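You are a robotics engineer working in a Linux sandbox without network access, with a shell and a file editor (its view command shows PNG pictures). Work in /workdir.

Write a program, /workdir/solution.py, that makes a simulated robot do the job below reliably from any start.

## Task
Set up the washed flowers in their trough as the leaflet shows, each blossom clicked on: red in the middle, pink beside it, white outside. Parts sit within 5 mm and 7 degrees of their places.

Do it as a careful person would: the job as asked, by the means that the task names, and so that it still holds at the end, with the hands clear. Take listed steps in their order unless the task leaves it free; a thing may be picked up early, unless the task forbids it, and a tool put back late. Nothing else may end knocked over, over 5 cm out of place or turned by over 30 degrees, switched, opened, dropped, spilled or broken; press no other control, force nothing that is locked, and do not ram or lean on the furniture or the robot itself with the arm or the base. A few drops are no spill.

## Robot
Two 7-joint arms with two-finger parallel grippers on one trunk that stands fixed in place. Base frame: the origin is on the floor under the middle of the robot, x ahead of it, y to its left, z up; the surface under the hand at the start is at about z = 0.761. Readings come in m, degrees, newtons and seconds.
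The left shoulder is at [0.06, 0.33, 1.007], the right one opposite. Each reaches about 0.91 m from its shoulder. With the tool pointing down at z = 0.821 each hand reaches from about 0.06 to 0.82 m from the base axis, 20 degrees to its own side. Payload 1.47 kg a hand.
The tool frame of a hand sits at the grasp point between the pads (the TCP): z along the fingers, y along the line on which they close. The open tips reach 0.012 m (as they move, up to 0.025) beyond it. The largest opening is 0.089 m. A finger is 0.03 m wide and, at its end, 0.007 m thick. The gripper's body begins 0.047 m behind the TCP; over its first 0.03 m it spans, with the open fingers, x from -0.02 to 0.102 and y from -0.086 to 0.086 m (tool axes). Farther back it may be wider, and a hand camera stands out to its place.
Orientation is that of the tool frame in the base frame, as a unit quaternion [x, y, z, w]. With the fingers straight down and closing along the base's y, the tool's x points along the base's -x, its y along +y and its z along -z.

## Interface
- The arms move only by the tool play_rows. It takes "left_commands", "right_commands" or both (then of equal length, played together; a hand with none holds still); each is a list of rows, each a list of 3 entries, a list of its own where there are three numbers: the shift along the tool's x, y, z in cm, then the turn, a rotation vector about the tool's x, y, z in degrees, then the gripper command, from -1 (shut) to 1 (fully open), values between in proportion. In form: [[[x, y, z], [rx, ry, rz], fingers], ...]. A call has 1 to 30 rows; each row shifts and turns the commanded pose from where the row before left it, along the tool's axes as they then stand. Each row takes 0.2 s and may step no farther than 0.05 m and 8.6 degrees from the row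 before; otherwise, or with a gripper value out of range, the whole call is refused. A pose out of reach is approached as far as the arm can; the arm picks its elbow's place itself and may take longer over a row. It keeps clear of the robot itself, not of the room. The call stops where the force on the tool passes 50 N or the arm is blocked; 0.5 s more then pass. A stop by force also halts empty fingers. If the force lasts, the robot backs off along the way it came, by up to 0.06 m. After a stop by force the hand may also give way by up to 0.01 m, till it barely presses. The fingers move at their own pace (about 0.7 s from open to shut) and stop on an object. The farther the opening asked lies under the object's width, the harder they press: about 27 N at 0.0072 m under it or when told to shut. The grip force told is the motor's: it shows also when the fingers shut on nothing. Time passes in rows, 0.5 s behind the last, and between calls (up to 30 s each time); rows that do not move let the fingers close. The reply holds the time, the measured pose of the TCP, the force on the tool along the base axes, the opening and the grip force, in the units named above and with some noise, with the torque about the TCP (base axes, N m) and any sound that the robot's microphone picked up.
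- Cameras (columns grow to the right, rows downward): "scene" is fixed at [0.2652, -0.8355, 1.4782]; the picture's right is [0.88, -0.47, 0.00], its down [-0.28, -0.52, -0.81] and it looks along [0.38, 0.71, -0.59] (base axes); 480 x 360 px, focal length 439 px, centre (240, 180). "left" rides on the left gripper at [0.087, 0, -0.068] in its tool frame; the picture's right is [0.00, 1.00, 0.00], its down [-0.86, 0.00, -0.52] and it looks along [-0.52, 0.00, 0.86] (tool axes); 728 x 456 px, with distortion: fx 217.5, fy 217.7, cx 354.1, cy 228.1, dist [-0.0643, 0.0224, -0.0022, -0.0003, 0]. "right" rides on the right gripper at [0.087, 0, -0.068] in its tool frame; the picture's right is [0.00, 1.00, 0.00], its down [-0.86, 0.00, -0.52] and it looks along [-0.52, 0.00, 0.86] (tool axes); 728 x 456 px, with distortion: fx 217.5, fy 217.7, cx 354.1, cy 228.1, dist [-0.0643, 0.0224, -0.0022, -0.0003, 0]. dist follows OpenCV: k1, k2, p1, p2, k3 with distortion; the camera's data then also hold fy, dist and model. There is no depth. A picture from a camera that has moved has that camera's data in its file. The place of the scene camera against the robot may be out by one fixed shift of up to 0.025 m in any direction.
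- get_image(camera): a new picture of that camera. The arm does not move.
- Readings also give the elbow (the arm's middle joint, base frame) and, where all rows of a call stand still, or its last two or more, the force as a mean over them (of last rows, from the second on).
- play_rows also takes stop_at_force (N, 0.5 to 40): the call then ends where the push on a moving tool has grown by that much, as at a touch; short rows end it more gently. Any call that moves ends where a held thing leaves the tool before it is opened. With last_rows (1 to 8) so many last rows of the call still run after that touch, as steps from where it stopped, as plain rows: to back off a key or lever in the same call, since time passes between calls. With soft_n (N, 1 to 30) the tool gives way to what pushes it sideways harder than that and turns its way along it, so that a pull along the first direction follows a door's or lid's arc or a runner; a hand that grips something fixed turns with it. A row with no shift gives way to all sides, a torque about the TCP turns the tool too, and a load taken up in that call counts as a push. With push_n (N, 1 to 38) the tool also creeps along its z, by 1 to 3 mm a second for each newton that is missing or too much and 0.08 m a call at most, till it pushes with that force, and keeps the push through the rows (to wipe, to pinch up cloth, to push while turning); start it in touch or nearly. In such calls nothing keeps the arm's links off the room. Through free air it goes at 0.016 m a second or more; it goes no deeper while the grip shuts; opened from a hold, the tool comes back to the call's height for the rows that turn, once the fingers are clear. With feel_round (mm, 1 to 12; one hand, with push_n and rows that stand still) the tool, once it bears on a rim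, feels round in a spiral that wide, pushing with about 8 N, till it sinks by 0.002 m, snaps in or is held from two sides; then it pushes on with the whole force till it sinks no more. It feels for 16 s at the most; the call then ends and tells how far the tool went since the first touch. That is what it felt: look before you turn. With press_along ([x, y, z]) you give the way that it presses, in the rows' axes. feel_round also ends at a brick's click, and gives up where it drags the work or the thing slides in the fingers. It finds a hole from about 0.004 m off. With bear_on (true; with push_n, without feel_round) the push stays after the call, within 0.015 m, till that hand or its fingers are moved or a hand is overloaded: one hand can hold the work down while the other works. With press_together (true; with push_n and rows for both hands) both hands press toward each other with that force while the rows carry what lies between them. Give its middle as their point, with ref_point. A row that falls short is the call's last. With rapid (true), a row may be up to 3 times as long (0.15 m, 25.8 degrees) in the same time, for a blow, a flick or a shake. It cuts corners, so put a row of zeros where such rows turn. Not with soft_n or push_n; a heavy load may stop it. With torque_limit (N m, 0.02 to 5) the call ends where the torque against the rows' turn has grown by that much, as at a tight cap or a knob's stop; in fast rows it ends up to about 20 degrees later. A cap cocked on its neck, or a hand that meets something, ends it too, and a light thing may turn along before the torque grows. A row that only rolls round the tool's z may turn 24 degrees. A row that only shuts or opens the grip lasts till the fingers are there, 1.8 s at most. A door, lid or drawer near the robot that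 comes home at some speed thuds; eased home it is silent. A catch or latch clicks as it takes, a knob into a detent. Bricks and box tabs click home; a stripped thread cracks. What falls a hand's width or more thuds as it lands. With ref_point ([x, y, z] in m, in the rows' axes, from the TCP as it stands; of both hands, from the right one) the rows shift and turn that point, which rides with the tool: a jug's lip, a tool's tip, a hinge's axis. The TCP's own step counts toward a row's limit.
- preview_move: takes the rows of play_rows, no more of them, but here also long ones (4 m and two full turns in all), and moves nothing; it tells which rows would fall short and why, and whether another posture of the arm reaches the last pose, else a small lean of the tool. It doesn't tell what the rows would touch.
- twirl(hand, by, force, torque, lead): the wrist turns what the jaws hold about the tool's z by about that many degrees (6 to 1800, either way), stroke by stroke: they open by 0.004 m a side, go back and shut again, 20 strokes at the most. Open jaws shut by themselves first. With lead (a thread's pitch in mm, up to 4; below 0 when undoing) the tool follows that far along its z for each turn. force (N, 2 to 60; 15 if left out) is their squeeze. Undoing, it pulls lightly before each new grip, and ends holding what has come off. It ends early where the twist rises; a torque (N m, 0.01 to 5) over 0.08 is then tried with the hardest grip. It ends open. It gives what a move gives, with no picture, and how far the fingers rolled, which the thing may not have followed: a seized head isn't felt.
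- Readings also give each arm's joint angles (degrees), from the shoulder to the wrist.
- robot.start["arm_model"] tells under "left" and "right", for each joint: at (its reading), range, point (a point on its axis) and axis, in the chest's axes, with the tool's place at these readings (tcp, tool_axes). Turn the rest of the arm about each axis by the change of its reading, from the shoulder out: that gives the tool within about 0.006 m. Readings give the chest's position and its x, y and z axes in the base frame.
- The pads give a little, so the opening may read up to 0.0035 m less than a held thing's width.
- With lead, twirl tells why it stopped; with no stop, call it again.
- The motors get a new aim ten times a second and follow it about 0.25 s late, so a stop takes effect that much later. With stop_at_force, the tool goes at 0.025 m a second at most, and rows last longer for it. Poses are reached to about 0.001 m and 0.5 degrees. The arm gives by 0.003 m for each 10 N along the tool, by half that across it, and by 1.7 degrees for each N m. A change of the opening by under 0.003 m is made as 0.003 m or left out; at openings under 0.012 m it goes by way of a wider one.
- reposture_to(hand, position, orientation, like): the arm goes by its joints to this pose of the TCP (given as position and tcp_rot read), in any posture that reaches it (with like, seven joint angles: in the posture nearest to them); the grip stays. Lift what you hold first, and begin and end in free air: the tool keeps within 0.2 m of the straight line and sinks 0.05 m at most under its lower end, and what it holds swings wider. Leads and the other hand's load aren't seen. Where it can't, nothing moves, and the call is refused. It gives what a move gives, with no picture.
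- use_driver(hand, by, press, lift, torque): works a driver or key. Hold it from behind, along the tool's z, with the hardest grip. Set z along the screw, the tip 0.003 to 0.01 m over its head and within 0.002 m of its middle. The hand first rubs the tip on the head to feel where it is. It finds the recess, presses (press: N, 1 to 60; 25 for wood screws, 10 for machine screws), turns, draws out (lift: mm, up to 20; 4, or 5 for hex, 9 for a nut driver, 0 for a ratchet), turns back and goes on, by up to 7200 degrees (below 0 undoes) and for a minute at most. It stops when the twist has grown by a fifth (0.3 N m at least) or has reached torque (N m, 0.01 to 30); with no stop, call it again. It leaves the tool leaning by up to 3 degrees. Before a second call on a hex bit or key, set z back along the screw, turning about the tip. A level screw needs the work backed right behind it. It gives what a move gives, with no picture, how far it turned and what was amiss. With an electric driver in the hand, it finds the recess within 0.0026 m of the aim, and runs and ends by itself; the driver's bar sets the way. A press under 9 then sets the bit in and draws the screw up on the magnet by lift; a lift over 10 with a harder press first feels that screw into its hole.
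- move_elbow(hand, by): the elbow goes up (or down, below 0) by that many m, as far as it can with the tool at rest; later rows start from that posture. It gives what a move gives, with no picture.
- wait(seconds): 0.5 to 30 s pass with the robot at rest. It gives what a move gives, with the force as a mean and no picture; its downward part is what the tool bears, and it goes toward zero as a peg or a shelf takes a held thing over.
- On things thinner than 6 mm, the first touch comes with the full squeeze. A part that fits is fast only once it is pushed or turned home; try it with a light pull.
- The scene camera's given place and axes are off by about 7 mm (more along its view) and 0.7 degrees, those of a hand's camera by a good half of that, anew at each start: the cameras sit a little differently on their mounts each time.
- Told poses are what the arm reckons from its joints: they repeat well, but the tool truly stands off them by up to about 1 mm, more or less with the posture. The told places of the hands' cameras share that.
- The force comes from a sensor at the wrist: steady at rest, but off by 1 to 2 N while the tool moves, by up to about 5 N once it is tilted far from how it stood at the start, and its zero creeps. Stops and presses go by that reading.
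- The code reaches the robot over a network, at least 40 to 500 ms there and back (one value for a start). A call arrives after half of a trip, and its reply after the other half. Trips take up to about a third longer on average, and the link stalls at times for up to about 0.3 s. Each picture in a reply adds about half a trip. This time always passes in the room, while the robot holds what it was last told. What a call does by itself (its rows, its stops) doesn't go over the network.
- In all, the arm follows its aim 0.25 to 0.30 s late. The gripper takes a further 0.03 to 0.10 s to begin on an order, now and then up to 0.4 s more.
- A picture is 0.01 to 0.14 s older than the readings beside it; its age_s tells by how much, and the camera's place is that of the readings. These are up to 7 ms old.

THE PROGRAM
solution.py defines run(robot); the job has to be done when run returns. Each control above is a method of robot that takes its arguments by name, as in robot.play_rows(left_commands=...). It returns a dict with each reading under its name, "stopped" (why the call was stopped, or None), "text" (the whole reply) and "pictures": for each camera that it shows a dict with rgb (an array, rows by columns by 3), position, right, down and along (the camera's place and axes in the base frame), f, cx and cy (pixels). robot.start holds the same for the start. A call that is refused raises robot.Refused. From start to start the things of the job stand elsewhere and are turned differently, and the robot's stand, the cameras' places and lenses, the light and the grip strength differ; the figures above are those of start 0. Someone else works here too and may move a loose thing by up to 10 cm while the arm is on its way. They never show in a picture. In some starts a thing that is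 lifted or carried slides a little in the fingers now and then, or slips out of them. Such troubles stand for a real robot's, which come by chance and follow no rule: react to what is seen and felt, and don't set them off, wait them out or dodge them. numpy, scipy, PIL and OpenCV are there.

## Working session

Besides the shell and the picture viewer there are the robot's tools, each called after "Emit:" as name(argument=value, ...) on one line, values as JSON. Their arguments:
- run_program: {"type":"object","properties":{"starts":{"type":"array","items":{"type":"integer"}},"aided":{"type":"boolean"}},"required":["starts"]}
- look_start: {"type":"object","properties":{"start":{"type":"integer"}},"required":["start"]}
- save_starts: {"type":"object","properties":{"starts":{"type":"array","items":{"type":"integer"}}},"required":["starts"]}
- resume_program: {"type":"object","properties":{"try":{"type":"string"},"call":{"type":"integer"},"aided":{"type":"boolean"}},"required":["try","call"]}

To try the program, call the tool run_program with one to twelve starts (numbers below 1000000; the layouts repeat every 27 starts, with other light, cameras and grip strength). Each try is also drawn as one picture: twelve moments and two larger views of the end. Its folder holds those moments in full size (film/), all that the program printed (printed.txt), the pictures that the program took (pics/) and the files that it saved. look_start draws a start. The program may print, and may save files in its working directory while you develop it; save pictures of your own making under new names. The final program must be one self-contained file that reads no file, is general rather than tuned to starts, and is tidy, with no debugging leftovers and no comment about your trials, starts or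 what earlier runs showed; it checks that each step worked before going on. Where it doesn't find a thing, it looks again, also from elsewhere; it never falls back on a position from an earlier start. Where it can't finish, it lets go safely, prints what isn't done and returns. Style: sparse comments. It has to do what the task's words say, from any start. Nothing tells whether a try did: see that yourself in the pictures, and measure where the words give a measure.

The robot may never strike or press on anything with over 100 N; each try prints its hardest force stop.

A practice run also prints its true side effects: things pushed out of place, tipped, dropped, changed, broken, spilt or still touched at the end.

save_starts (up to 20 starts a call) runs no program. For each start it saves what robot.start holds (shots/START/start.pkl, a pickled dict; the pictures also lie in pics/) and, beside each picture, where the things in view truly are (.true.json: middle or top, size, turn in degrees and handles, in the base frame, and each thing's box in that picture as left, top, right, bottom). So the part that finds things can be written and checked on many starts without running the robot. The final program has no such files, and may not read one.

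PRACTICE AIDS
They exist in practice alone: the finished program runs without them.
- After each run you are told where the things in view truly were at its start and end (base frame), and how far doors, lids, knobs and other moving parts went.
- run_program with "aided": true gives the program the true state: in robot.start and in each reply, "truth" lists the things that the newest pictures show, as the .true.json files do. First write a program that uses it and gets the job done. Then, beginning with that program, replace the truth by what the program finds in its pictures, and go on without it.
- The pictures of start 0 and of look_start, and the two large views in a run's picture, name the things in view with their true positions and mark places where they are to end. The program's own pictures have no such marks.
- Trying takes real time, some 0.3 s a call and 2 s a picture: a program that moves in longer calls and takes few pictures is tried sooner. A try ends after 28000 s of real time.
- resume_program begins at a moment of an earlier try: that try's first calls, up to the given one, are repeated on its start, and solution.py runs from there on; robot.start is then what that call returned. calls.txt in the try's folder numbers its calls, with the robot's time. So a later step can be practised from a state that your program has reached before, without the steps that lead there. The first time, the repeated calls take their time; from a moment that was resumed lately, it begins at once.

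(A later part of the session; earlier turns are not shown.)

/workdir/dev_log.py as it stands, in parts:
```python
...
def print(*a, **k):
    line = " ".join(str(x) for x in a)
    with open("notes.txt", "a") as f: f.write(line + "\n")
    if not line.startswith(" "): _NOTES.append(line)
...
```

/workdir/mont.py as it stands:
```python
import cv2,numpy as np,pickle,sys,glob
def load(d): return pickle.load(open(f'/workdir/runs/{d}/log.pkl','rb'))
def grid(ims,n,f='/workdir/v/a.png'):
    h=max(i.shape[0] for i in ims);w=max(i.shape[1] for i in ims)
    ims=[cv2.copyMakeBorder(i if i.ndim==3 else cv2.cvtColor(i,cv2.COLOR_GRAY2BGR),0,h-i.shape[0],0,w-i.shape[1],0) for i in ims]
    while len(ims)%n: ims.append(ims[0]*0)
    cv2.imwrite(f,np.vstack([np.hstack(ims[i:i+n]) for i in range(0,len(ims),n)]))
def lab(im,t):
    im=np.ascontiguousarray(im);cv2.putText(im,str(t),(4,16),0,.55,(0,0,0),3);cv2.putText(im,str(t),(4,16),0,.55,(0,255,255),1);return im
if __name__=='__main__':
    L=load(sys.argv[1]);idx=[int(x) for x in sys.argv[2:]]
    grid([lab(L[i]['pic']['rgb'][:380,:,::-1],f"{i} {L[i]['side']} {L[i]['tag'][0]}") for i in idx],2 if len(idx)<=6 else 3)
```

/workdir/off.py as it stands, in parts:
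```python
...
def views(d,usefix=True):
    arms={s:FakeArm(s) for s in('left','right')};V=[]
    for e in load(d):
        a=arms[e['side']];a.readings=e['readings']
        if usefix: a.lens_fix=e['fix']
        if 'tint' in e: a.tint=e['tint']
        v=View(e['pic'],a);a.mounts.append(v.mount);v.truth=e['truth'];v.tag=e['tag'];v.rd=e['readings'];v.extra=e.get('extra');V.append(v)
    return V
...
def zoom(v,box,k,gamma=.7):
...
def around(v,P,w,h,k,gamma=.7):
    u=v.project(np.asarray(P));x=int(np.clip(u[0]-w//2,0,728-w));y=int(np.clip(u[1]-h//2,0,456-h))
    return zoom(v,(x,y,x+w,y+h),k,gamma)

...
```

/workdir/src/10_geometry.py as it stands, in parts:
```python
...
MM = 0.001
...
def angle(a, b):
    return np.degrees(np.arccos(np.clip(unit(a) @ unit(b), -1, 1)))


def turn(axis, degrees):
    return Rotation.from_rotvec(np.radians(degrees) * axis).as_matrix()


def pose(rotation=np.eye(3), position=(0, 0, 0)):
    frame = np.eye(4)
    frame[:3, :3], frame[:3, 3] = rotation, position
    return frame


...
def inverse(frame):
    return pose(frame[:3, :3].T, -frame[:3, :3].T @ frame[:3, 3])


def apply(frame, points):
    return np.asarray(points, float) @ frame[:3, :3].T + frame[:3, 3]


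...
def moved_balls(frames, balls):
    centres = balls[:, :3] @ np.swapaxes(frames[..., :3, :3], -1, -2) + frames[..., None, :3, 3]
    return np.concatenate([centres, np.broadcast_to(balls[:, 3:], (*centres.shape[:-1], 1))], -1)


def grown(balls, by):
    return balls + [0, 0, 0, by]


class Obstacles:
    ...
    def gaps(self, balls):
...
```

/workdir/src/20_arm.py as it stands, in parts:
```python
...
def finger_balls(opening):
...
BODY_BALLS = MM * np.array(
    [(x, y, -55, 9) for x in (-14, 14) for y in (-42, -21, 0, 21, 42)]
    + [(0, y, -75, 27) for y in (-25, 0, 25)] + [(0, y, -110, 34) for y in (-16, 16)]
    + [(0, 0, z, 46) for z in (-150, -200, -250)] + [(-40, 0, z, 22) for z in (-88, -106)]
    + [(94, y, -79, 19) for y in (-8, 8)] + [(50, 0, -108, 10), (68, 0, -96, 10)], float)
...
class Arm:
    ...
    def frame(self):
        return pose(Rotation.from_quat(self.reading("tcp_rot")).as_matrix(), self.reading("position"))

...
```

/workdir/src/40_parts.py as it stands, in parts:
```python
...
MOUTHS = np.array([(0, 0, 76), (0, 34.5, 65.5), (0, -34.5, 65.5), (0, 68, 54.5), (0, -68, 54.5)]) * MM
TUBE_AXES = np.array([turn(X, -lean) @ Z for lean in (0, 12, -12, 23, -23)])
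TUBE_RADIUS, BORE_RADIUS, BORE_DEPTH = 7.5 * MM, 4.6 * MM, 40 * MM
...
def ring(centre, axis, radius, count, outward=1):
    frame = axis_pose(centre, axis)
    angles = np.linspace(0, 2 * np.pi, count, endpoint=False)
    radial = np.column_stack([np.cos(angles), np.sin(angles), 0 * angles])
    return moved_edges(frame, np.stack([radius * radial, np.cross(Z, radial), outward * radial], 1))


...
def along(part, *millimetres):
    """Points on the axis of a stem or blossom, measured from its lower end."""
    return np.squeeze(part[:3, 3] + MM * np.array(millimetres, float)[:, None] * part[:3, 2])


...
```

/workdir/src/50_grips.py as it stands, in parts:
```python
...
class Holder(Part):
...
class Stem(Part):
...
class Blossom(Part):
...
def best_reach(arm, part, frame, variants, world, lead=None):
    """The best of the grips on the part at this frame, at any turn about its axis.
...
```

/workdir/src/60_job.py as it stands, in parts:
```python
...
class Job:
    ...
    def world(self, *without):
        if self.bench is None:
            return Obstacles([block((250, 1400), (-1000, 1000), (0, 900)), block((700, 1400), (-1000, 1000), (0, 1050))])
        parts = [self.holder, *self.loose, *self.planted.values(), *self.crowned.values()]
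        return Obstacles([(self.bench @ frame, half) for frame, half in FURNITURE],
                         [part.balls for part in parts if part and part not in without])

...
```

```bash
cd /workdir && for s in 1 3 7; do echo == $s; sed -n '19,$p' runs/007_start$s/notes.txt | sed -E 's/  \[view ([0-9]+) (.).*t=([0-9]+).*/[\1\2 \3]/' | awk '/^\[/{printf "%s",$0;next}{print}' | cut -c1-260 | grep -v "^ *File\|\^\^"; done
```

```text
== 1
[17r 65]found 5 5
[18l 74][19l 77]  holder 0.5163934426229508 0.43134920516880304 left
[20l 80]   down clk 83.6 stop None w 0.0284 ff 0.2 F [-0.1, -0.3, 0.2] z 79.7 {"left joints allow a turn about the tool's z of": [130.0, -220.0]}
   grip clk 84.8 stop None w 0.0152 ff 19.7 F [-0.3, -0.3, 0.2] z 79.7 {'left_mean force': [-0.14, -0.26, 0.25], 'right_mean force': [-0.08, 0.11, -0.15], "left joints allow a turn about the tool's z of": [130.0, -220.0]}
   lift clk 86.8 stop None w 0.0152 ff 19.7 F [-0.3, 0.0, -1.1] z 149.5 {"left joints allow a turn about the tool's z of": [130.0, -220.0]}
[21l 93][22r 102]  in hand [-0.4, 1.4, 1.0, 0.7, -0.6, -0.1] 0.5202020202020202 bench [0.8, -0.9, -2.4, 0.0, 0.0, 0.2] 0.3368421052631579
   seat clk 106.2 stop stopped in row 6 (left hand): the force on the tool changed by as much as was asked; the commanded pose now lies on the row's line, as far along as the tool got w 0.0152 ff 20.1 F [-0.9, 2.1, -0.1] z 120.4 {"left joints allow a turn abou
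holder at [-0.6, 1.9, 38.9, 0.3, 0.4, 0.4]
[23l 108][24r 108]  seated [-1.6, 1.7, 1.3, -0.0, 0.0, -0.3] 0.6813725490196079
  costs [3.3, inf, inf, inf, inf]
[25l 116][26l 121]  stem [-0.3, 0.7, 0.1, 0.5, 0.0, -0.0] 0.7619047619047619
  grip 3.192971830437467 [-20.2, 0.0, 66.2] 68
[27l 126]   down clk 130.2 stop None w 0.018 ff 0.1 F [0.4, 0.6, -0.1] z 30.6 {"left joints allow a turn about the tool's z of": [310.0, -70.0]}
   grip clk 131.4 stop None w 0.008 ff 19.8 F [0.6, 0.8, 0.8] z 30.9 {'left_mean force': [0.75, 0.63, 0.29], 'right_mean force': [-3.24, -1.97, -1.35], "left joints allow a turn about the tool's z of": [310.0, -70.0]}
   lift clk 133.6 stop None w 0.008 ff 20.4 F [0.6, 0.5, -0.3] z 101.6 {"left joints allow a turn about the tool's z of": [280.0, -70.0]}
[28l 137][29r 142]  in hand [0.5, -0.5, -0.5, 0.9, -0.6, 0.0] 0.68 holder [-0.1, 0.5, 1.3, -0.3, -0.1, 0.4] 0.5739644970414202
[30l 143][31r 143]  in hand [-0.2, -0.1, 0.2, -0.3, -0.3, 0.0] 0.5740740740740741 holder [0.0, 0.6, 1.0, -0.1, -0.2, 0.5] 0.5161290322580645
   in clk 147.3 stop stopped in row 7 (left hand): the force on the tool changed by as much as was asked; the commanded pose now lies on the row's line, as far along as the tool got w 0.008 ff 19.5 F [-1.0, -3.2, 1.5] z 146.9 {"left joints allow a turn about t
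stem at [0.7, 0.5, 40.5, -0.0, -0.1, 0.2]
   in clk 153.5 stop stopped in row 29 (left hand): the force on the tool changed by as much as was asked; the commanded pose now lies on the row's line, as far along as the tool got w 0.008 ff 20.1 F [-1.1, -3.2, 2.5] z 109.2 {"left joints allow a turn about 
stem at [0.3, -0.0, 2.7, -0.1, -0.0, -0.4]
[32l 153]   open clk 154.8 stop None w 0.018 ff 0.0 F [-1.0, -3.3, 1.6] z 108.9 {'left_mean force': [-1.14, -3.21, 1.67], 'right_mean force': [-4.57, -1.95, -2.1], "left joints allow a turn about the tool's z of": [200.0, -140.0]}
[33l 156][34r 156]stands [1.1, -0.9, 0.4, -0.2, -0.1, -0.0] 0.56
  costs [inf, inf, inf, inf]
CRASH Traceback (most recent call last):
    _run(robot)
    (c,arm,pick,put),st=min(P,key=lambda p:p[0][0]);W=[];arm.grip(.018)
AttributeError: 'NoneType' object has no attribute 'grip'

== 3
[17r 72]found 5 5
[18l 83][19l 89]  holder 0.5063829787234042 0.8223864728828956 left
[20l 99]   down clk 103.0 stop None w 0.0283 ff 0.1 F [-0.1, -0.1, -0.1] z 82.2 {"left joints allow a turn about the tool's z of": [130.0, -280.0]}
   grip clk 104.7 stop None w 0.015 ff 24.9 F [0.0, 0.0, 0.1] z 82.6 {'left_mean force': [-0.02, -0.1, -0.03], 'right_mean force': [-0.13, -0.17, -0.09], "left joints allow a turn about the tool's z of": [130.0, -280.0]}
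   lift clk 107.2 stop None w 0.015 ff 24.5 F [-0.1, 0.0, -1.3] z 152.0 {"left joints allow a turn about the tool's z of": [130.0, -280.0]}
[21l 108][22r 118]  in hand [0.6, -1.2, -2.4, -0.4, -0.6, 0.5] 0.66 bench [-1.9, -0.7, 0.4, 0.0, 0.0, 0.1] 0.42105263157894735
   seat clk 126.9 stop stopped in row 27 (left hand): the force on the tool changed by as much as was asked; the commanded pose now lies on the row's line, as far along as the tool got w 0.015 ff 24.7 F [0.5, -0.2, 0.0] z 88.5 {"left joints allow a turn about 
holder at [-0.1, -0.3, 0.7, -0.1, 0.1, 0.0]
[23l 130][24r 130]  seated [-0.1, 0.4, 1.1, 0.0, -0.0, -0.0] 0.7032967032967034
  costs [inf, inf, inf, 3.1, inf]
[25l 140][26l 146]  stem [-0.1, 0.4, 0.0, 0.1, -0.1, 0.0] 0.6972477064220184
  grip 3.1585777803772648 [-17.2, 0.0, 75.4] 52
[27l 154]   down clk 158.6 stop None w 0.0178 ff 0.0 F [-0.6, 1.1, -1.7] z 46.0 {"left joints allow a turn about the tool's z of": [310.0, -50.0]}
   grip clk 160.1 stop None w 0.008 ff 24.7 F [-1.8, 1.5, 5.0] z 49.1 {'left_mean force': [-1.45, 1.34, 3.32], 'right_mean force': [-0.09, -0.31, 0.23], "left joints allow a turn about the tool's z of": [310.0, -50.0]}
   lift clk 162.4 stop None w 0.008 ff 24.8 F [-0.6, 1.4, -2.0] z 115.4 {"left joints allow a turn about the tool's z of": [290.0, -60.0]}
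[28l 173][29r 179]  in hand [4.0, -1.3, 1.0, -0.4, -0.8, 0.0] 0.35135135135135137 holder [-0.2, 0.3, 0.4, 0.2, -0.1, 0.1] 0.6580645161290323
[30l 181][31r 181]  in hand [-0.7, -1.0, 4.2, -1.9, 2.4, 0.0] 0.4473684210526316 holder [0.4, 0.2, 0.2, 0.1, -0.2, -0.0] 0.6411764705882353
   in clk 188.6 stop stopped in row 15 (left hand): the force on the tool changed by as much as was asked (hand on the other arm); the commanded pose now lies on the row's line, as far along as the tool got w 0.008 ff 25.1 F [1.2, -0.3, -0.8] z 139.1 {"left jo
stem at [0.5, -0.2, 27.3, -0.2, -0.0, 0.1]
   in clk 190.8 stop stopped in row 6 (left hand): the force on the tool changed by as much as was asked (hand on the other arm); the commanded pose now lies on the row's line, as far along as the tool got w 0.008 ff 24.1 F [1.8, -0.3, 0.1] z 134.5 {"left join
stem at [0.6, -0.3, 22.7, -0.2, 0.0, 0.2]
[32l 190]   open clk 192.8 stop None w 0.0171 ff 0.0 F [3.4, -1.4, -0.1] z 135.0 {'left_mean force': [3.31, -1.28, 0.1], 'right_mean force': [-3.05, 0.7, -1.66], "left joints allow a turn about the tool's z of": [240.0, -110.0]}
[33l 195][34r 195]stands [1.0, -3.6, -1.1, -1.9, 0.2, -0.0] 0.52
  costs [inf, inf, 2.2, inf]
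[35l 205][36l 210]  stem [-8.1, 0.7, 1.4, 0.9, 4.3, -0.0] 0.3577981651376147
  grip 2.145406464505185 [-18.9, 0.0, 68.9] 60
[37l 219]   down clk 223.8 stop None w 0.0178 ff 0.1 F [-0.3, -0.3, -0.4] z 32.7 {"left joints allow a turn about the tool's z of": [40.0, -320.0]}
   grip clk 225.4 stop None w 0.008 ff 24.9 F [-0.3, -0.4, -0.4] z 33.0 {'left_mean force': [-0.28, -0.37, -0.43], 'right_mean force': [-0.05, -0.24, 0.34], "left joints allow a turn about the tool's z of": [40.0, -320.0]}
   lift clk 227.9 stop None w 0.008 ff 24.8 F [-0.4, -0.4, -0.6] z 102.8 {"left joints allow a turn about the tool's z of": [40.0, -300.0]}
[38l 237][39r 244]  in hand [2.3, 0.6, 1.2, -1.7, -0.1, 0.0] 0.5138888888888888 holder [0.2, -0.8, -0.1, 0.2, -0.0, -0.2] 0.6282051282051282
[40l 247][41r 247]  in hand [2.2, -0.7, 0.3, -0.9, -0.7, -0.0] 0.44155844155844154 holder [-0.1, -0.9, -0.1, 0.1, 0.1, -0.1] 0.6344827586206897
   in clk 253.3 stop None w 0.008 ff 25.0 F [0.4, 0.2, -2.3] z 119.1 {"left joints allow a turn about the tool's z of": [210.0, -140.0]}
stem at [-0.2, -0.4, 25.4, -0.1, -0.1, -0.0]
[42l 253]   open clk 255.3 stop None w 0.0178 ff 0.1 F [0.7, 0.6, -0.7] z 119.5 {'left_mean force': [0.68, 0.58, -1.41], 'right_mean force': [-0.8, -0.73, -0.92], "left joints allow a turn about the tool's z of": [210.0, -140.0]}
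[43l 257][44r 257]stands [1.5, -2.6, 0.1, -2.0, -1.9, -0.0] 0.48
  blossom 1.4178957274671662 15
[45r 263][46r 272][47r 278]   down clk 282.9 stop None w 0.0595 ff 0.1 F [0.1, -0.1, 0.0] z 39.6 {"right joints allow a turn about the tool's z of": [360.0, -60.0]}
   grip clk 284.9 stop None w 0.0357 ff 22.4 F [-0.5, -0.2, 2.6] z 41.0 {'left_mean force': [-0.3, 0.29, -2.89], 'right_mean force': [-0.55, -0.1, 1.56], "right joints allow a turn about the tool's z of": [360.0, -60.0]}
   lift clk 287.1 stop None w 0.0357 ff 22.8 F [0.0, -0.1, -0.2] z 110.8 {"right joints allow a turn about the tool's z of": [360.0, -40.0]}
[48r 289][49l 293][50l 300]   near clk 302.7 stop None w 0.0458 ff 25.3 F [-0.1, -0.1, -0.1] z 244.1 {"right joints allow a turn about the tool's z of": [340.0, -30.0]}
[51l 302][52r 302]   touch clk 306.1 stop stopped in row 7 (right hand): the force on the tool changed by as much as was asked; the commanded pose now lies on the row's line, as far along as the tool got w 0.0458 ff 24.9 F [0.0, 0.0, 0.7] z 241.7 {"right joint
blossom at [1.0, 0.5, 11.6, 0.2, 0.1, 0.1]
[53l 306]   feel clk 324.1 stop None w 0.0458 ff 25.2 F [0.2, 0.1, 7.9] z 241.4 {'left_mean force': [0.47, 0.09, -2.94], 'right_mean force': [0.07, -0.08, 7.73], "right joints allow a turn about the tool's z of": [350.0, -30.0], 'the right tool went since the 
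   clock: 324.1|left_position: [0.5978, 0.094, 0.9937]|left_tcp_rot: [0.756, -0.079, -0.094, 0.643]|left_contact_force: [0.4, 0.0, -3.0]|left_mean force: [0.47, 0.09, -2.94]|left_ft_torque: [-0.42, 0.09, -0.01]|left_width: 0.0178|left_finger_force: 0.0|left_jo
blossom at [-0.1, 1.1, 11.3, 0.0, -0.6, -1.0]
[54l 324][55l 328]  blossom 1.4991398338654378 28
[56r 337][57r 343][58r 347]   down clk 351.3 stop None w 0.0605 ff 0.1 F [-0.1, 0.0, 0.1] z 38.6 {"right joints allow a turn about the tool's z of": [240.0, -170.0]}
   grip clk 353.3 stop None w 0.0353 ff 23.7 F [-0.4, -0.6, 2.7] z 39.6 {'left_mean force': [0.3, 0.22, -2.94], 'right_mean force': [0.0, -0.42, 1.68], "right joints allow a turn about the tool's z of": [240.0, -170.0]}
   lift clk 355.5 stop None w 0.0353 ff 23.6 F [0.0, -0.1, 0.1] z 108.9 {"right joints allow a turn about the tool's z of": [200.0, -160.0]}
[59r 364][60l 376][61l 389]   near clk 392.1 stop None w 0.0455 ff 25.0 F [-0.1, -0.2, 0.2] z 228.7 {"right joints allow a turn about the tool's z of": [330.0, -50.0]}
[62l 392][63r 392]   touch clk 397.5 stop stopped in row 17 (right hand): the force on the tool changed by as much as was asked; the commanded pose now lies on the row's line, as far along as the tool got w 0.0455 ff 24.3 F [0.1, 0.0, 1.6] z 217.5 {"right join
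blossom at [0.0, -0.8, 3.0, 0.0, 0.0, 0.1]
[64l 397]   feel clk 401.6 stop stopped in row 5 (right hand): it sank and bears again, or is held from two sides; the commanded pose is now the measured one w 0.0455 ff 25.3 F [-0.2, -0.4, 2.0] z 215.7 {'left_mean force': [0.3, 0.67, -3.38], 'right_mean force
   clock: 401.6|left_position: [0.6288, 0.163, 0.9585]|left_tcp_rot: [-0.212, 0.7, -0.682, 0.0]|left_contact_force: [0.2, 0.7, -3.5]|left_mean force: [0.3, 0.67, -3.38]|left_ft_torque: [-0.51, -0.19, 0.0]|left_width: 0.0178|left_finger_force: 0.0|left_joint an
blossom at [1.1, -1.3, 1.3, -1.3, -0.0, -0.0]
[65l 401][66l 405]
== 7
[17r 56]found 5 5
[18l 65][19l 68]  holder 0.42857142857142855 0.516646971719039 left
[20l 72]   down clk 75.7 stop None w 0.0284 ff 0.0 F [-0.2, -0.2, 0.1] z 80.1 {"left joints allow a turn about the tool's z of": [190.0, -150.0]}
   grip clk 77.0 stop None w 0.0152 ff 27.8 F [-0.4, -0.1, -0.1] z 80.1 {'left_mean force': [-0.15, -0.04, -0.04], 'right_mean force': [-0.05, -0.02, 0.03], "left joints allow a turn about the tool's z of": [190.0, -150.0]}
   lift clk 79.2 stop None w 0.0152 ff 28.0 F [-0.4, -0.2, -1.0] z 149.7 {"left joints allow a turn about the tool's z of": [200.0, -150.0]}
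[21l 87][22r 95]  in hand [-0.8, -0.5, 0.9, -0.5, 0.4, 0.0] 0.6010362694300518 bench [-1.1, -0.5, -0.8, 0.0, 0.0, 0.1] 0.35789473684210527
   seat clk 103.1 stop stopped in row 26 (left hand): the force on the tool changed by as much as was asked; the commanded pose now lies on the row's line, as far along as the tool got w 0.0152 ff 27.7 F [0.3, -0.4, 0.4] z 86.0 {"left joints allow a turn about
holder at [-0.4, 0.3, 2.6, -0.1, 0.3, -0.0]
[23l 105][24r 105]  seated [0.2, 0.5, 1.7, -0.0, -0.0, -0.2] 0.7073170731707317
  costs [inf, 3.3, 2.5, 3.7, inf]
[25l 114][26l 120]  stem [-1.6, -1.2, -0.1, 1.5, -0.4, -0.0] 0.6822429906542056
  grip 3.5195782518616334 [-21.1, 0.0, 63.3] 76
[27l 129]   down clk 132.4 stop None w 0.0175 ff 0.1 F [0.0, -0.6, 0.2] z 31.1 {"left joints allow a turn about the tool's z of": [240.0, -160.0]}
   grip clk 134.1 stop None w 0.0079 ff 27.8 F [0.2, -0.5, 0.5] z 31.2 {'left_mean force': [0.06, -0.68, 0.36], 'right_mean force': [0.07, 0.25, 0.21], "left joints allow a turn about the tool's z of": [240.0, -160.0]}
   lift clk 136.1 stop None w 0.0079 ff 28.1 F [-0.2, -0.6, 0.0] z 101.1 {"left joints allow a turn about the tool's z of": [190.0, -150.0]}
[28l 140][29r 145]  in hand [0.3, 0.4, 1.0, -0.7, -0.9, 0.0] 0.6229508196721312 holder [-0.3, -0.4, 1.2, 0.1, -0.1, 0.2] 0.6037735849056604
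[30l 147][31r 147]  in hand [1.4, -1.6, 0.1, -0.7, -0.4, -0.0] 0.5 holder [0.0, -0.1, 0.9, -0.1, -0.0, 0.1] 0.5116279069767442
   in clk 152.2 stop None w 0.0079 ff 27.8 F [-1.1, -0.8, 0.5] z 130.2 {"left joints allow a turn about the tool's z of": [200.0, -150.0]}
stem at [0.2, 0.7, 25.7, -0.0, 0.0, -0.2]
   in clk 156.8 stop stopped in row 20 (left hand): the force on the tool changed by as much as was asked; the commanded pose now lies on the row's line, as far along as the tool got w 0.0079 ff 27.3 F [-0.3, -0.8, 0.9] z 105.2 {"left joints allow a turn about
stem at [0.7, 0.9, 0.7, -0.1, -0.1, -0.1]
[32l 156]   open clk 158.2 stop None w 0.0175 ff 0.1 F [-0.4, -0.7, 0.4] z 105.2 {'left_mean force': [-0.43, -0.78, 0.55], 'right_mean force': [-0.15, 0.22, 0.21], "left joints allow a turn about the tool's z of": [190.0, -160.0]}
[33l 160][34r 160]stands [0.2, 1.2, -0.8, -0.1, 0.0, 0.0] 0.53
  costs [inf, 3.9, 4.0, inf]
[35l 169][36l 173]  stem [0.5, 0.9, 0.7, 0.7, -0.3, -0.0] 0.8165137614678899
  grip 3.4701721158218835 [-20.2, 0.0, 66.2] 68
[37l 179]   down clk 182.3 stop None w 0.0175 ff 0.1 F [-0.6, -1.2, 0.0] z 27.8 {"left joints allow a turn about the tool's z of": [90.0, -310.0]}
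   grip clk 183.6 stop None w 0.0079 ff 27.5 F [-0.6, -0.9, 0.9] z 27.9 {'left_mean force': [-0.54, -1.03, 0.3], 'right_mean force': [-0.24, 0.11, 0.12], "left joints allow a turn about the tool's z of": [90.0, -310.0]}
   lift clk 185.8 stop None w 0.0079 ff 27.9 F [-0.6, -1.1, -0.3] z 97.9 {"left joints allow a turn about the tool's z of": [100.0, -310.0]}
[38l 194][39r 197]  in hand [0.3, -1.2, -0.2, -1.3, 0.4, -0.0] 0.5581395348837209 holder [0.2, 2.1, -0.1, 0.3, 0.2, 0.4] 0.5
[40l 199][41r 199]  in hand [1.0, 1.4, -0.0, 2.2, -0.5, -0.0] 0.4528301886792453 holder [0.0, 1.9, 0.5, 0.0, 0.1, 0.6] 0.4166666666666667
   in clk 204.0 stop None w 0.0079 ff 28.0 F [0.1, 0.3, 0.7] z 121.9 {"left joints allow a turn about the tool's z of": [150.0, -190.0]}
stem at [0.0, -0.0, 24.1, 0.0, 0.1, -0.2]
[42l 204]   open clk 205.3 stop None w 0.0182 ff 0.0 F [-0.4, 0.8, 0.6] z 122.0 {'left_mean force': [-0.25, 0.63, 0.65], 'right_mean force': [-0.07, -0.15, 0.06], "left joints allow a turn about the tool's z of": [150.0, -190.0]}
[43l 207][44r 207]stands [1.9, 1.8, 0.2, 0.1, -0.3, 0.0] 0.53
  blossom 1.3296675492863366 0
[45r 213][46r 220][47r 225]   down clk 229.0 stop None w 0.0601 ff 0.0 F [-0.2, 0.0, 0.1] z 39.9 {"right joints allow a turn about the tool's z of": [300.0, -130.0]}
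   grip clk 230.4 stop None w 0.0343 ff 27.1 F [-0.8, -0.2, 2.6] z 41.2 {'left_mean force': [-0.54, 0.77, 0.56], 'right_mean force': [-0.44, 0.05, 0.85], "right joints allow a turn about the tool's z of": [300.0, -130.0]}
   lift clk 232.6 stop None w 0.0343 ff 27.0 F [-0.4, 0.2, 0.1] z 111.0 {"right joints allow a turn about the tool's z of": [300.0, -90.0]}
[48r 235][49l 238][50l 246]   near clk 248.0 stop None w 0.0449 ff 28.1 F [-0.2, -0.1, 0.2] z 245.0 {"right joints allow a turn about the tool's z of": [320.0, -50.0]}
[51l 248][52r 248]   touch clk 252.1 stop stopped in row 17 (right hand): the force on the tool changed by as much as was asked; the commanded pose now lies on the row's line, as far along as the tool got w 0.0449 ff 27.9 F [-0.2, 0.1, 1.4] z 233.4 {"right joi
blossom at [-0.0, -0.5, 2.4, -0.1, 0.0, 0.1]
[53l 252]   feel clk 254.8 stop stopped in row 5 (right hand): it sank and bears again, or is held from two sides; the commanded pose is now the measured one w 0.0449 ff 28.4 F [-0.4, 0.0, 2.1] z 231.7 {'left_mean force': [-0.73, -1.24, 0.45], 'right_mean forc
   clock: 254.8|left_position: [0.4752, 0.1316, 1.0244]|left_tcp_rot: [0.672, 0.438, -0.014, 0.597]|left_contact_force: [-0.8, -1.2, 0.4]|left_mean force: [-0.73, -1.24, 0.45]|left_ft_torque: [0.12, 0.01, 0.18]|left_width: 0.0182|left_finger_force: 0.0|left_jo
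blossom at [0.8, -0.6, 0.7, 0.1, 0.4, -0.1]
[54l 254][55l 257]  blossom 1.8186957882886854 15
[56r 265][57r 272][58r 278]   down clk 282.2 stop None w 0.0604 ff 0.1 F [-0.3, 0.0, -0.2] z 40.2 {"right joints allow a turn about the tool's z of": [350.0, -30.0]}
   grip clk 284.2 stop None w 0.0337 ff 26.7 F [1.4, -0.6, 2.4] z 40.9 {'left_mean force': [-1.07, -0.89, 0.42], 'right_mean force': [0.04, -0.29, 1.25], "right joints allow a turn about the tool's z of": [350.0, -30.0]}
   lift clk 286.3 stop None w 0.0337 ff 26.7 F [-0.3, -0.2, -0.4] z 110.5 {"right joints allow a turn about the tool's z of": [350.0, -30.0]}
[59r 294][60l 303][61l 311]   near clk 313.5 stop None w 0.0446 ff 28.0 F [-0.4, 0.1, 0.0] z 231.4 {"right joints allow a turn about the tool's z of": [200.0, -170.0]}
[62l 313][63r 313]   touch clk 317.3 stop stopped in row 15 (right hand): the force on the tool changed by as much as was asked; the commanded pose now lies on the row's line, as far along as the tool got w 0.0446 ff 27.7 F [-0.1, 0.3, 0.9] z 220.5 {"right joi
blossom at [-0.1, -0.2, 2.9, -0.0, 0.1, -0.1]
[64l 317]   feel clk 322.5 stop stopped in row 5 (right hand): it sank and bears again, or is held from two sides; the commanded pose is now the measured one w 0.0446 ff 27.4 F [-0.7, -0.3, 1.9] z 219.0 {'left_mean force': [-0.93, -1.2, 0.11], 'right_mean forc
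   clock: 322.5|left_position: [0.4708, 0.214, 0.9705]|left_tcp_rot: [0.742, 0.125, 0.143, 0.642]|left_contact_force: [-0.9, -1.1, 0.1]|left_mean force: [-0.93, -1.2, 0.11]|left_ft_torque: [0.07, -0.01, 0.18]|left_width: 0.0182|left_finger_force: 0.0|left_join
blossom at [-0.8, 1.3, 1.4, -0.5, 0.1, -0.2]
[65l 322][66l 325]
```

View /workdir/runs/007_start3/film.png

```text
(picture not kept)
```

```bash
cd /workdir && grep " feel" runs/007_start7/notes.txt | cut -c330-; tail -22 runs/007_start7/calls.txt | cut -c1-200; python3 - <<'E'
from off import *
V=views('007_start7');print([(i,v.rd['right_width'],v.rd['right_finger_force']) for i,v in enumerate(V) if i>46])
ims=[]
for i in (45,46,47): 
    v=V[i];b=[p for p in v.extra['loose'] if p[2]=='red'][0];ims.append(lab(around(v,along(b[1],20),120,110,3)[0],i))
for i in (48,49,50,51,52,53,54,55,59,60,61,66):
    v=V[i];ims.append(lab(around(v,along(v.extra['planted'][int(i>56)],168),120,110,3)[0],i))
grid(ims,5)
E
```

```text
20.0, -50.0], 'the right tool went since the first touch': [-0.0002, 0.0006, -0.0007], 'heard': 'snap', 'stopped in row 5 (right hand)': 'it sank and bears again, or is held from two sides; the commanded pose is now the measured one'}
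00.0, -180.0], 'the right tool went since the first touch': [0.0016, -0.0002, -0.0011], 'heard': 'snap', 'stopped in row 5 (right hand)': 'it sank and bears again, or is held from two sides; the commanded pose is now the measured one'}
174 294.4 s reposture_to
175 294.4 s get_image
176 297.9 s reposture_to
177 299.7 s reposture_to
178 301.5 s reposture_to
179 303.1 s reposture_to
180 303.1 s get_image
181 306.5 s reposture_to
182 308.3 s reposture_to
183 309.9 s reposture_to
184 311.6 s reposture_to
185 311.7 s get_image
186 313.5 s play_rows
187 313.6 s get_image
188 313.7 s get_image
189 317.3 s play_rows
190 317.4 s get_image
191 322.5 s play_rows
192 322.6 s get_image
193 323.9 s play_rows
194 325.7 s play_rows
195 325.7 s get_image
[(47, 0.0601, 0.0), (48, 0.0446, 27.7), (49, 0.0449, 27.9), (50, 0.0449, 27.9), (51, 0.0449, 28.1), (52, 0.0449, 28.1), (53, 0.0449, 27.9), (54, 0.0449, 28.4), (55, 0.0604, 0.0), (56, 0.0604, 0.1), (57, 0.0604, 0.0), (58, 0.0604, 0.1), (59, 0.0439, 27.8), (60, 0.0446, 27.9), (61, 0.0446, 28.2), (62, 0.0446, 28.0), (63, 0.0446, 28.0), (64, 0.0446, 27.7), (65, 0.0446, 27.4), (66, 0.0601, 0.0)]
```

View /workdir/v/a.png

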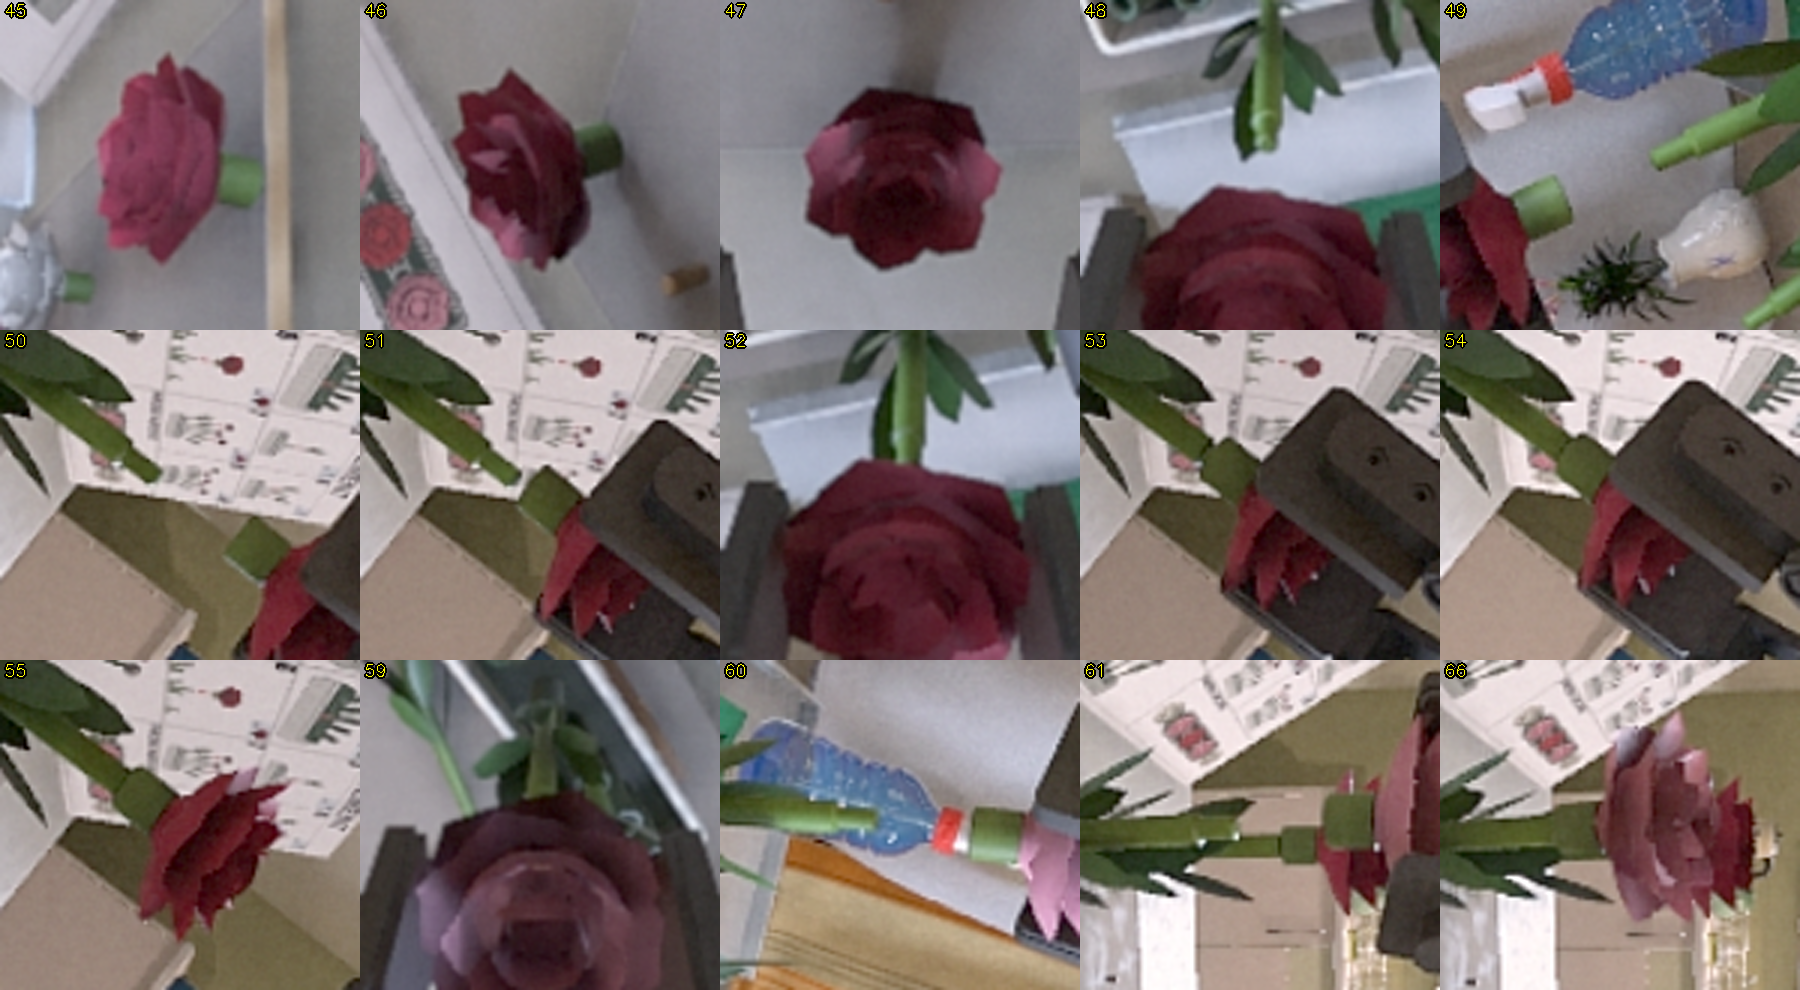

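```bash
cd /workdir && python3 - <<'E'
from off import *
ims=[]
for d,idx in (('007_start7',(28,29,30,31,38,39)),('007_start3',(28,29,30,31,38,39))):
  V=views(d)
  for i in idx:
    v=V[i];H=v.extra['holder'];k=int(i>35);im,dr=around(v,apply(H,MOUTHS[k]+.05*TUBE_AXES[k]),220,220,2)
    for m,a in zip(MOUTHS,TUBE_AXES): dr(apply(H,ring(m,a,TUBE_RADIUS,12)[:,0]))
    ims.append(lab(im,i))
grid(ims,4)
E
```

```text
(no output)
```

View /workdir/v/a.png

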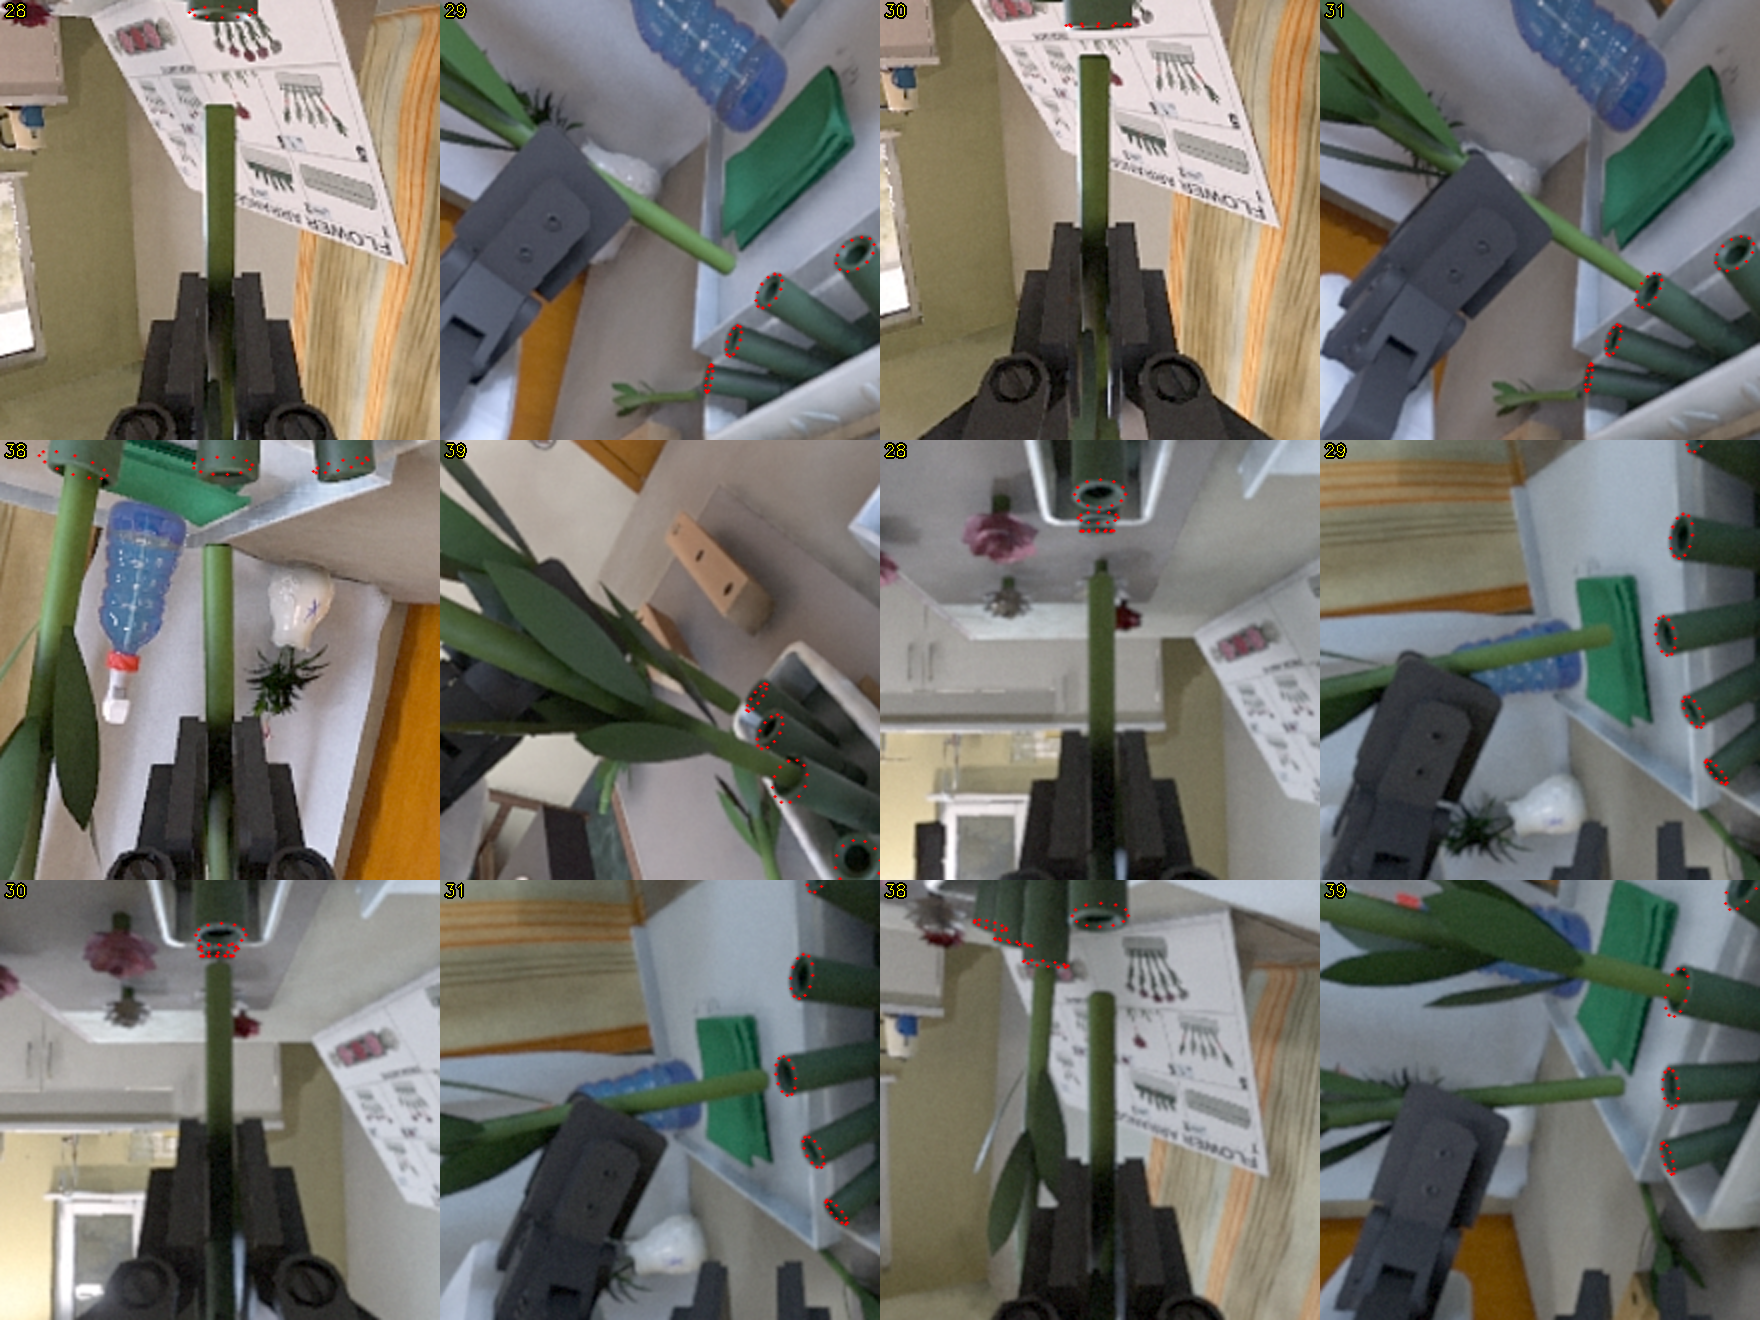

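```bash
cd /workdir && cat >> off.py <<'E'
class FakeRobot:
    class Refused(Exception): pass
    def __init__(s,n): s.start=pickle.load(open(f'/workdir/shots/{n%27}/start.pkl','rb'))
def job_at(d,v):
    J=Job(FakeRobot(int(d.split('start')[1])));x=v.extra;J.left.readings.update(v.rd)
    J.bench=x['bench'];J.holder=None if x['holder'] is None else Holder(x['holder'])
    J.loose=[globals()[k](f,c) for k,f,c in x['loose']];J.planted={k:Stem(f) for k,f in x['planted'].items()};J.crowned={k:Blossom(f) for k,f in x['crowned'].items()}
    return J
E
cat > t1.py <<'E'
from off import *
ims=[]
for d in ('007_start1','007_start3','007_start7'):
    V=views(d);J=job_at(d,V[25]);print(d)
    im,dr=zoom(V[5],(120,20,620,260),2);
    for n,p in enumerate(J.loose):
        if not isinstance(p,Stem): continue
        w=J.world(p);best=(-1,)
        for c,vs in p.styles:
          for _,g in vs:
            T=np.array([p.frame@pose(turn(Z,s))@g for s in p.spins]);T=T[T[:,2,2]<-.5]
            hand=np.vstack([finger_balls(p.size),finger_balls(p.opening),grown(BODY_BALLS,4*MM)]);G=w.gaps(moved_balls(T,hand));k=G.min(1).argmax()
            if G[k].min()>best[0]: best=(G[k].min(),hand[G[k].argmin()]*1e3,apply(inverse(J.bench)@T[k],hand[G[k].argmin()][:3])*1e3,round(angle(g[:3,2],-Z)))
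        l=apply(inverse(J.bench),along(p.frame,0,58,160))*1e3
        print(n,l[0].round(),l[1:,2].round(1),round(best[0]*1e3,1),best[1].round(),best[2].round(),best[3],[round(float(best_reach(J.left,p,p.frame,vs,w).cost),1) for c,vs in p.styles])
        dr(along(p.frame,0,160),line=True);dr(along(p.frame,0),r=3)
    ims.append(im)
grid(ims,2)
E
python3 t1.py
```

```text
007_start1
0 [-28. 391.   1.] [ 9.2 22.8] 2.3 [-10.  16.   0.   7.] [ -8. 325.  29.] 76 [inf, 2.4, inf, 1.9]
1 [-196.  359.    2.] [ 9.  21.8] -4.0 [-13. -12.  17.   4.] [-128.  355.   18.] 76 [inf, inf, inf, inf]
2 [-200.  218.   -6.] [ 8.3 33.1] -0.7 [-3.  8. 22.  4.] [-176.  276.    6.] 76 [inf, inf, inf, inf]
3 [-196.  239.  -36.] [ 4.3 75.4] -0.8 [ 10. -10.  10.   7.] [-164.  258.   16.] 52 [inf, inf, inf, inf]
4 [-192.  220.   21.] [21.2 21.2] -0.4 [-13.   8.  22.   4.] [-170.  283.   17.] 76 [inf, inf, inf, inf]
007_start3
0 [129. 166.  -4.] [ 6.5 25.9] -1.7 [13. 12. 22.  4.] [ 80. 153.   3.] 76 [inf, inf, inf, inf]
1 [-78. 277.   5.] [11.9 24. ] -0.2 [ 3.  8. 22.  4.] [-97. 222.  11.] 60 [inf, inf, inf, inf]
2 [-156.  221.    7.] [11.9 21.3] -12.4 [13.  8. 22.  4.] [-147.  271.   22.] 52 [inf, inf, inf, inf]
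3 [-23. 221.  47.] [34.6 13.7] 3.4 [ 8. 12. 22.  4.] [-79. 227.  35.] 52 [3.0, 3.9, 2.3, 4.1]
4 [-79. 275.   6.] [11.5 21.5] -0.2 [-8.  8. 17.  4.] [-102.  212.   14.] 68 [inf, inf, inf, inf]
007_start7
0 [-77. 386.   3.] [10.4 23.7] -0.5 [13.  8. 17.  4.] [-79. 344.  13.] 76 [inf, inf, inf, inf]
1 [ 49. 158.   5.] [ 7.1 10.4] 4.5 [-13. -12.  22.   4.] [ 86. 224.   0.] 76 [5.1, 2.4, inf, 1.4]
2 [  4. 178.   4.] [11.6 24.8] 6.8 [-13. -12.  22.   4.] [-71. 186.  10.] 76 [2.4, 1.6, 3.3, 0.6]
3 [-76. 390.  -5.] [15.  50.9] 1.5 [-8. -8. 22.  4.] [-98. 327.  17.] 76 [inf, inf, inf, 2.4]
4 [-87. 309.   3.] [ 9.8 22.2] -8.2 [13. 12. 22.  4.] [-117.  270.   23.] 60 [inf, inf, inf, inf]
```

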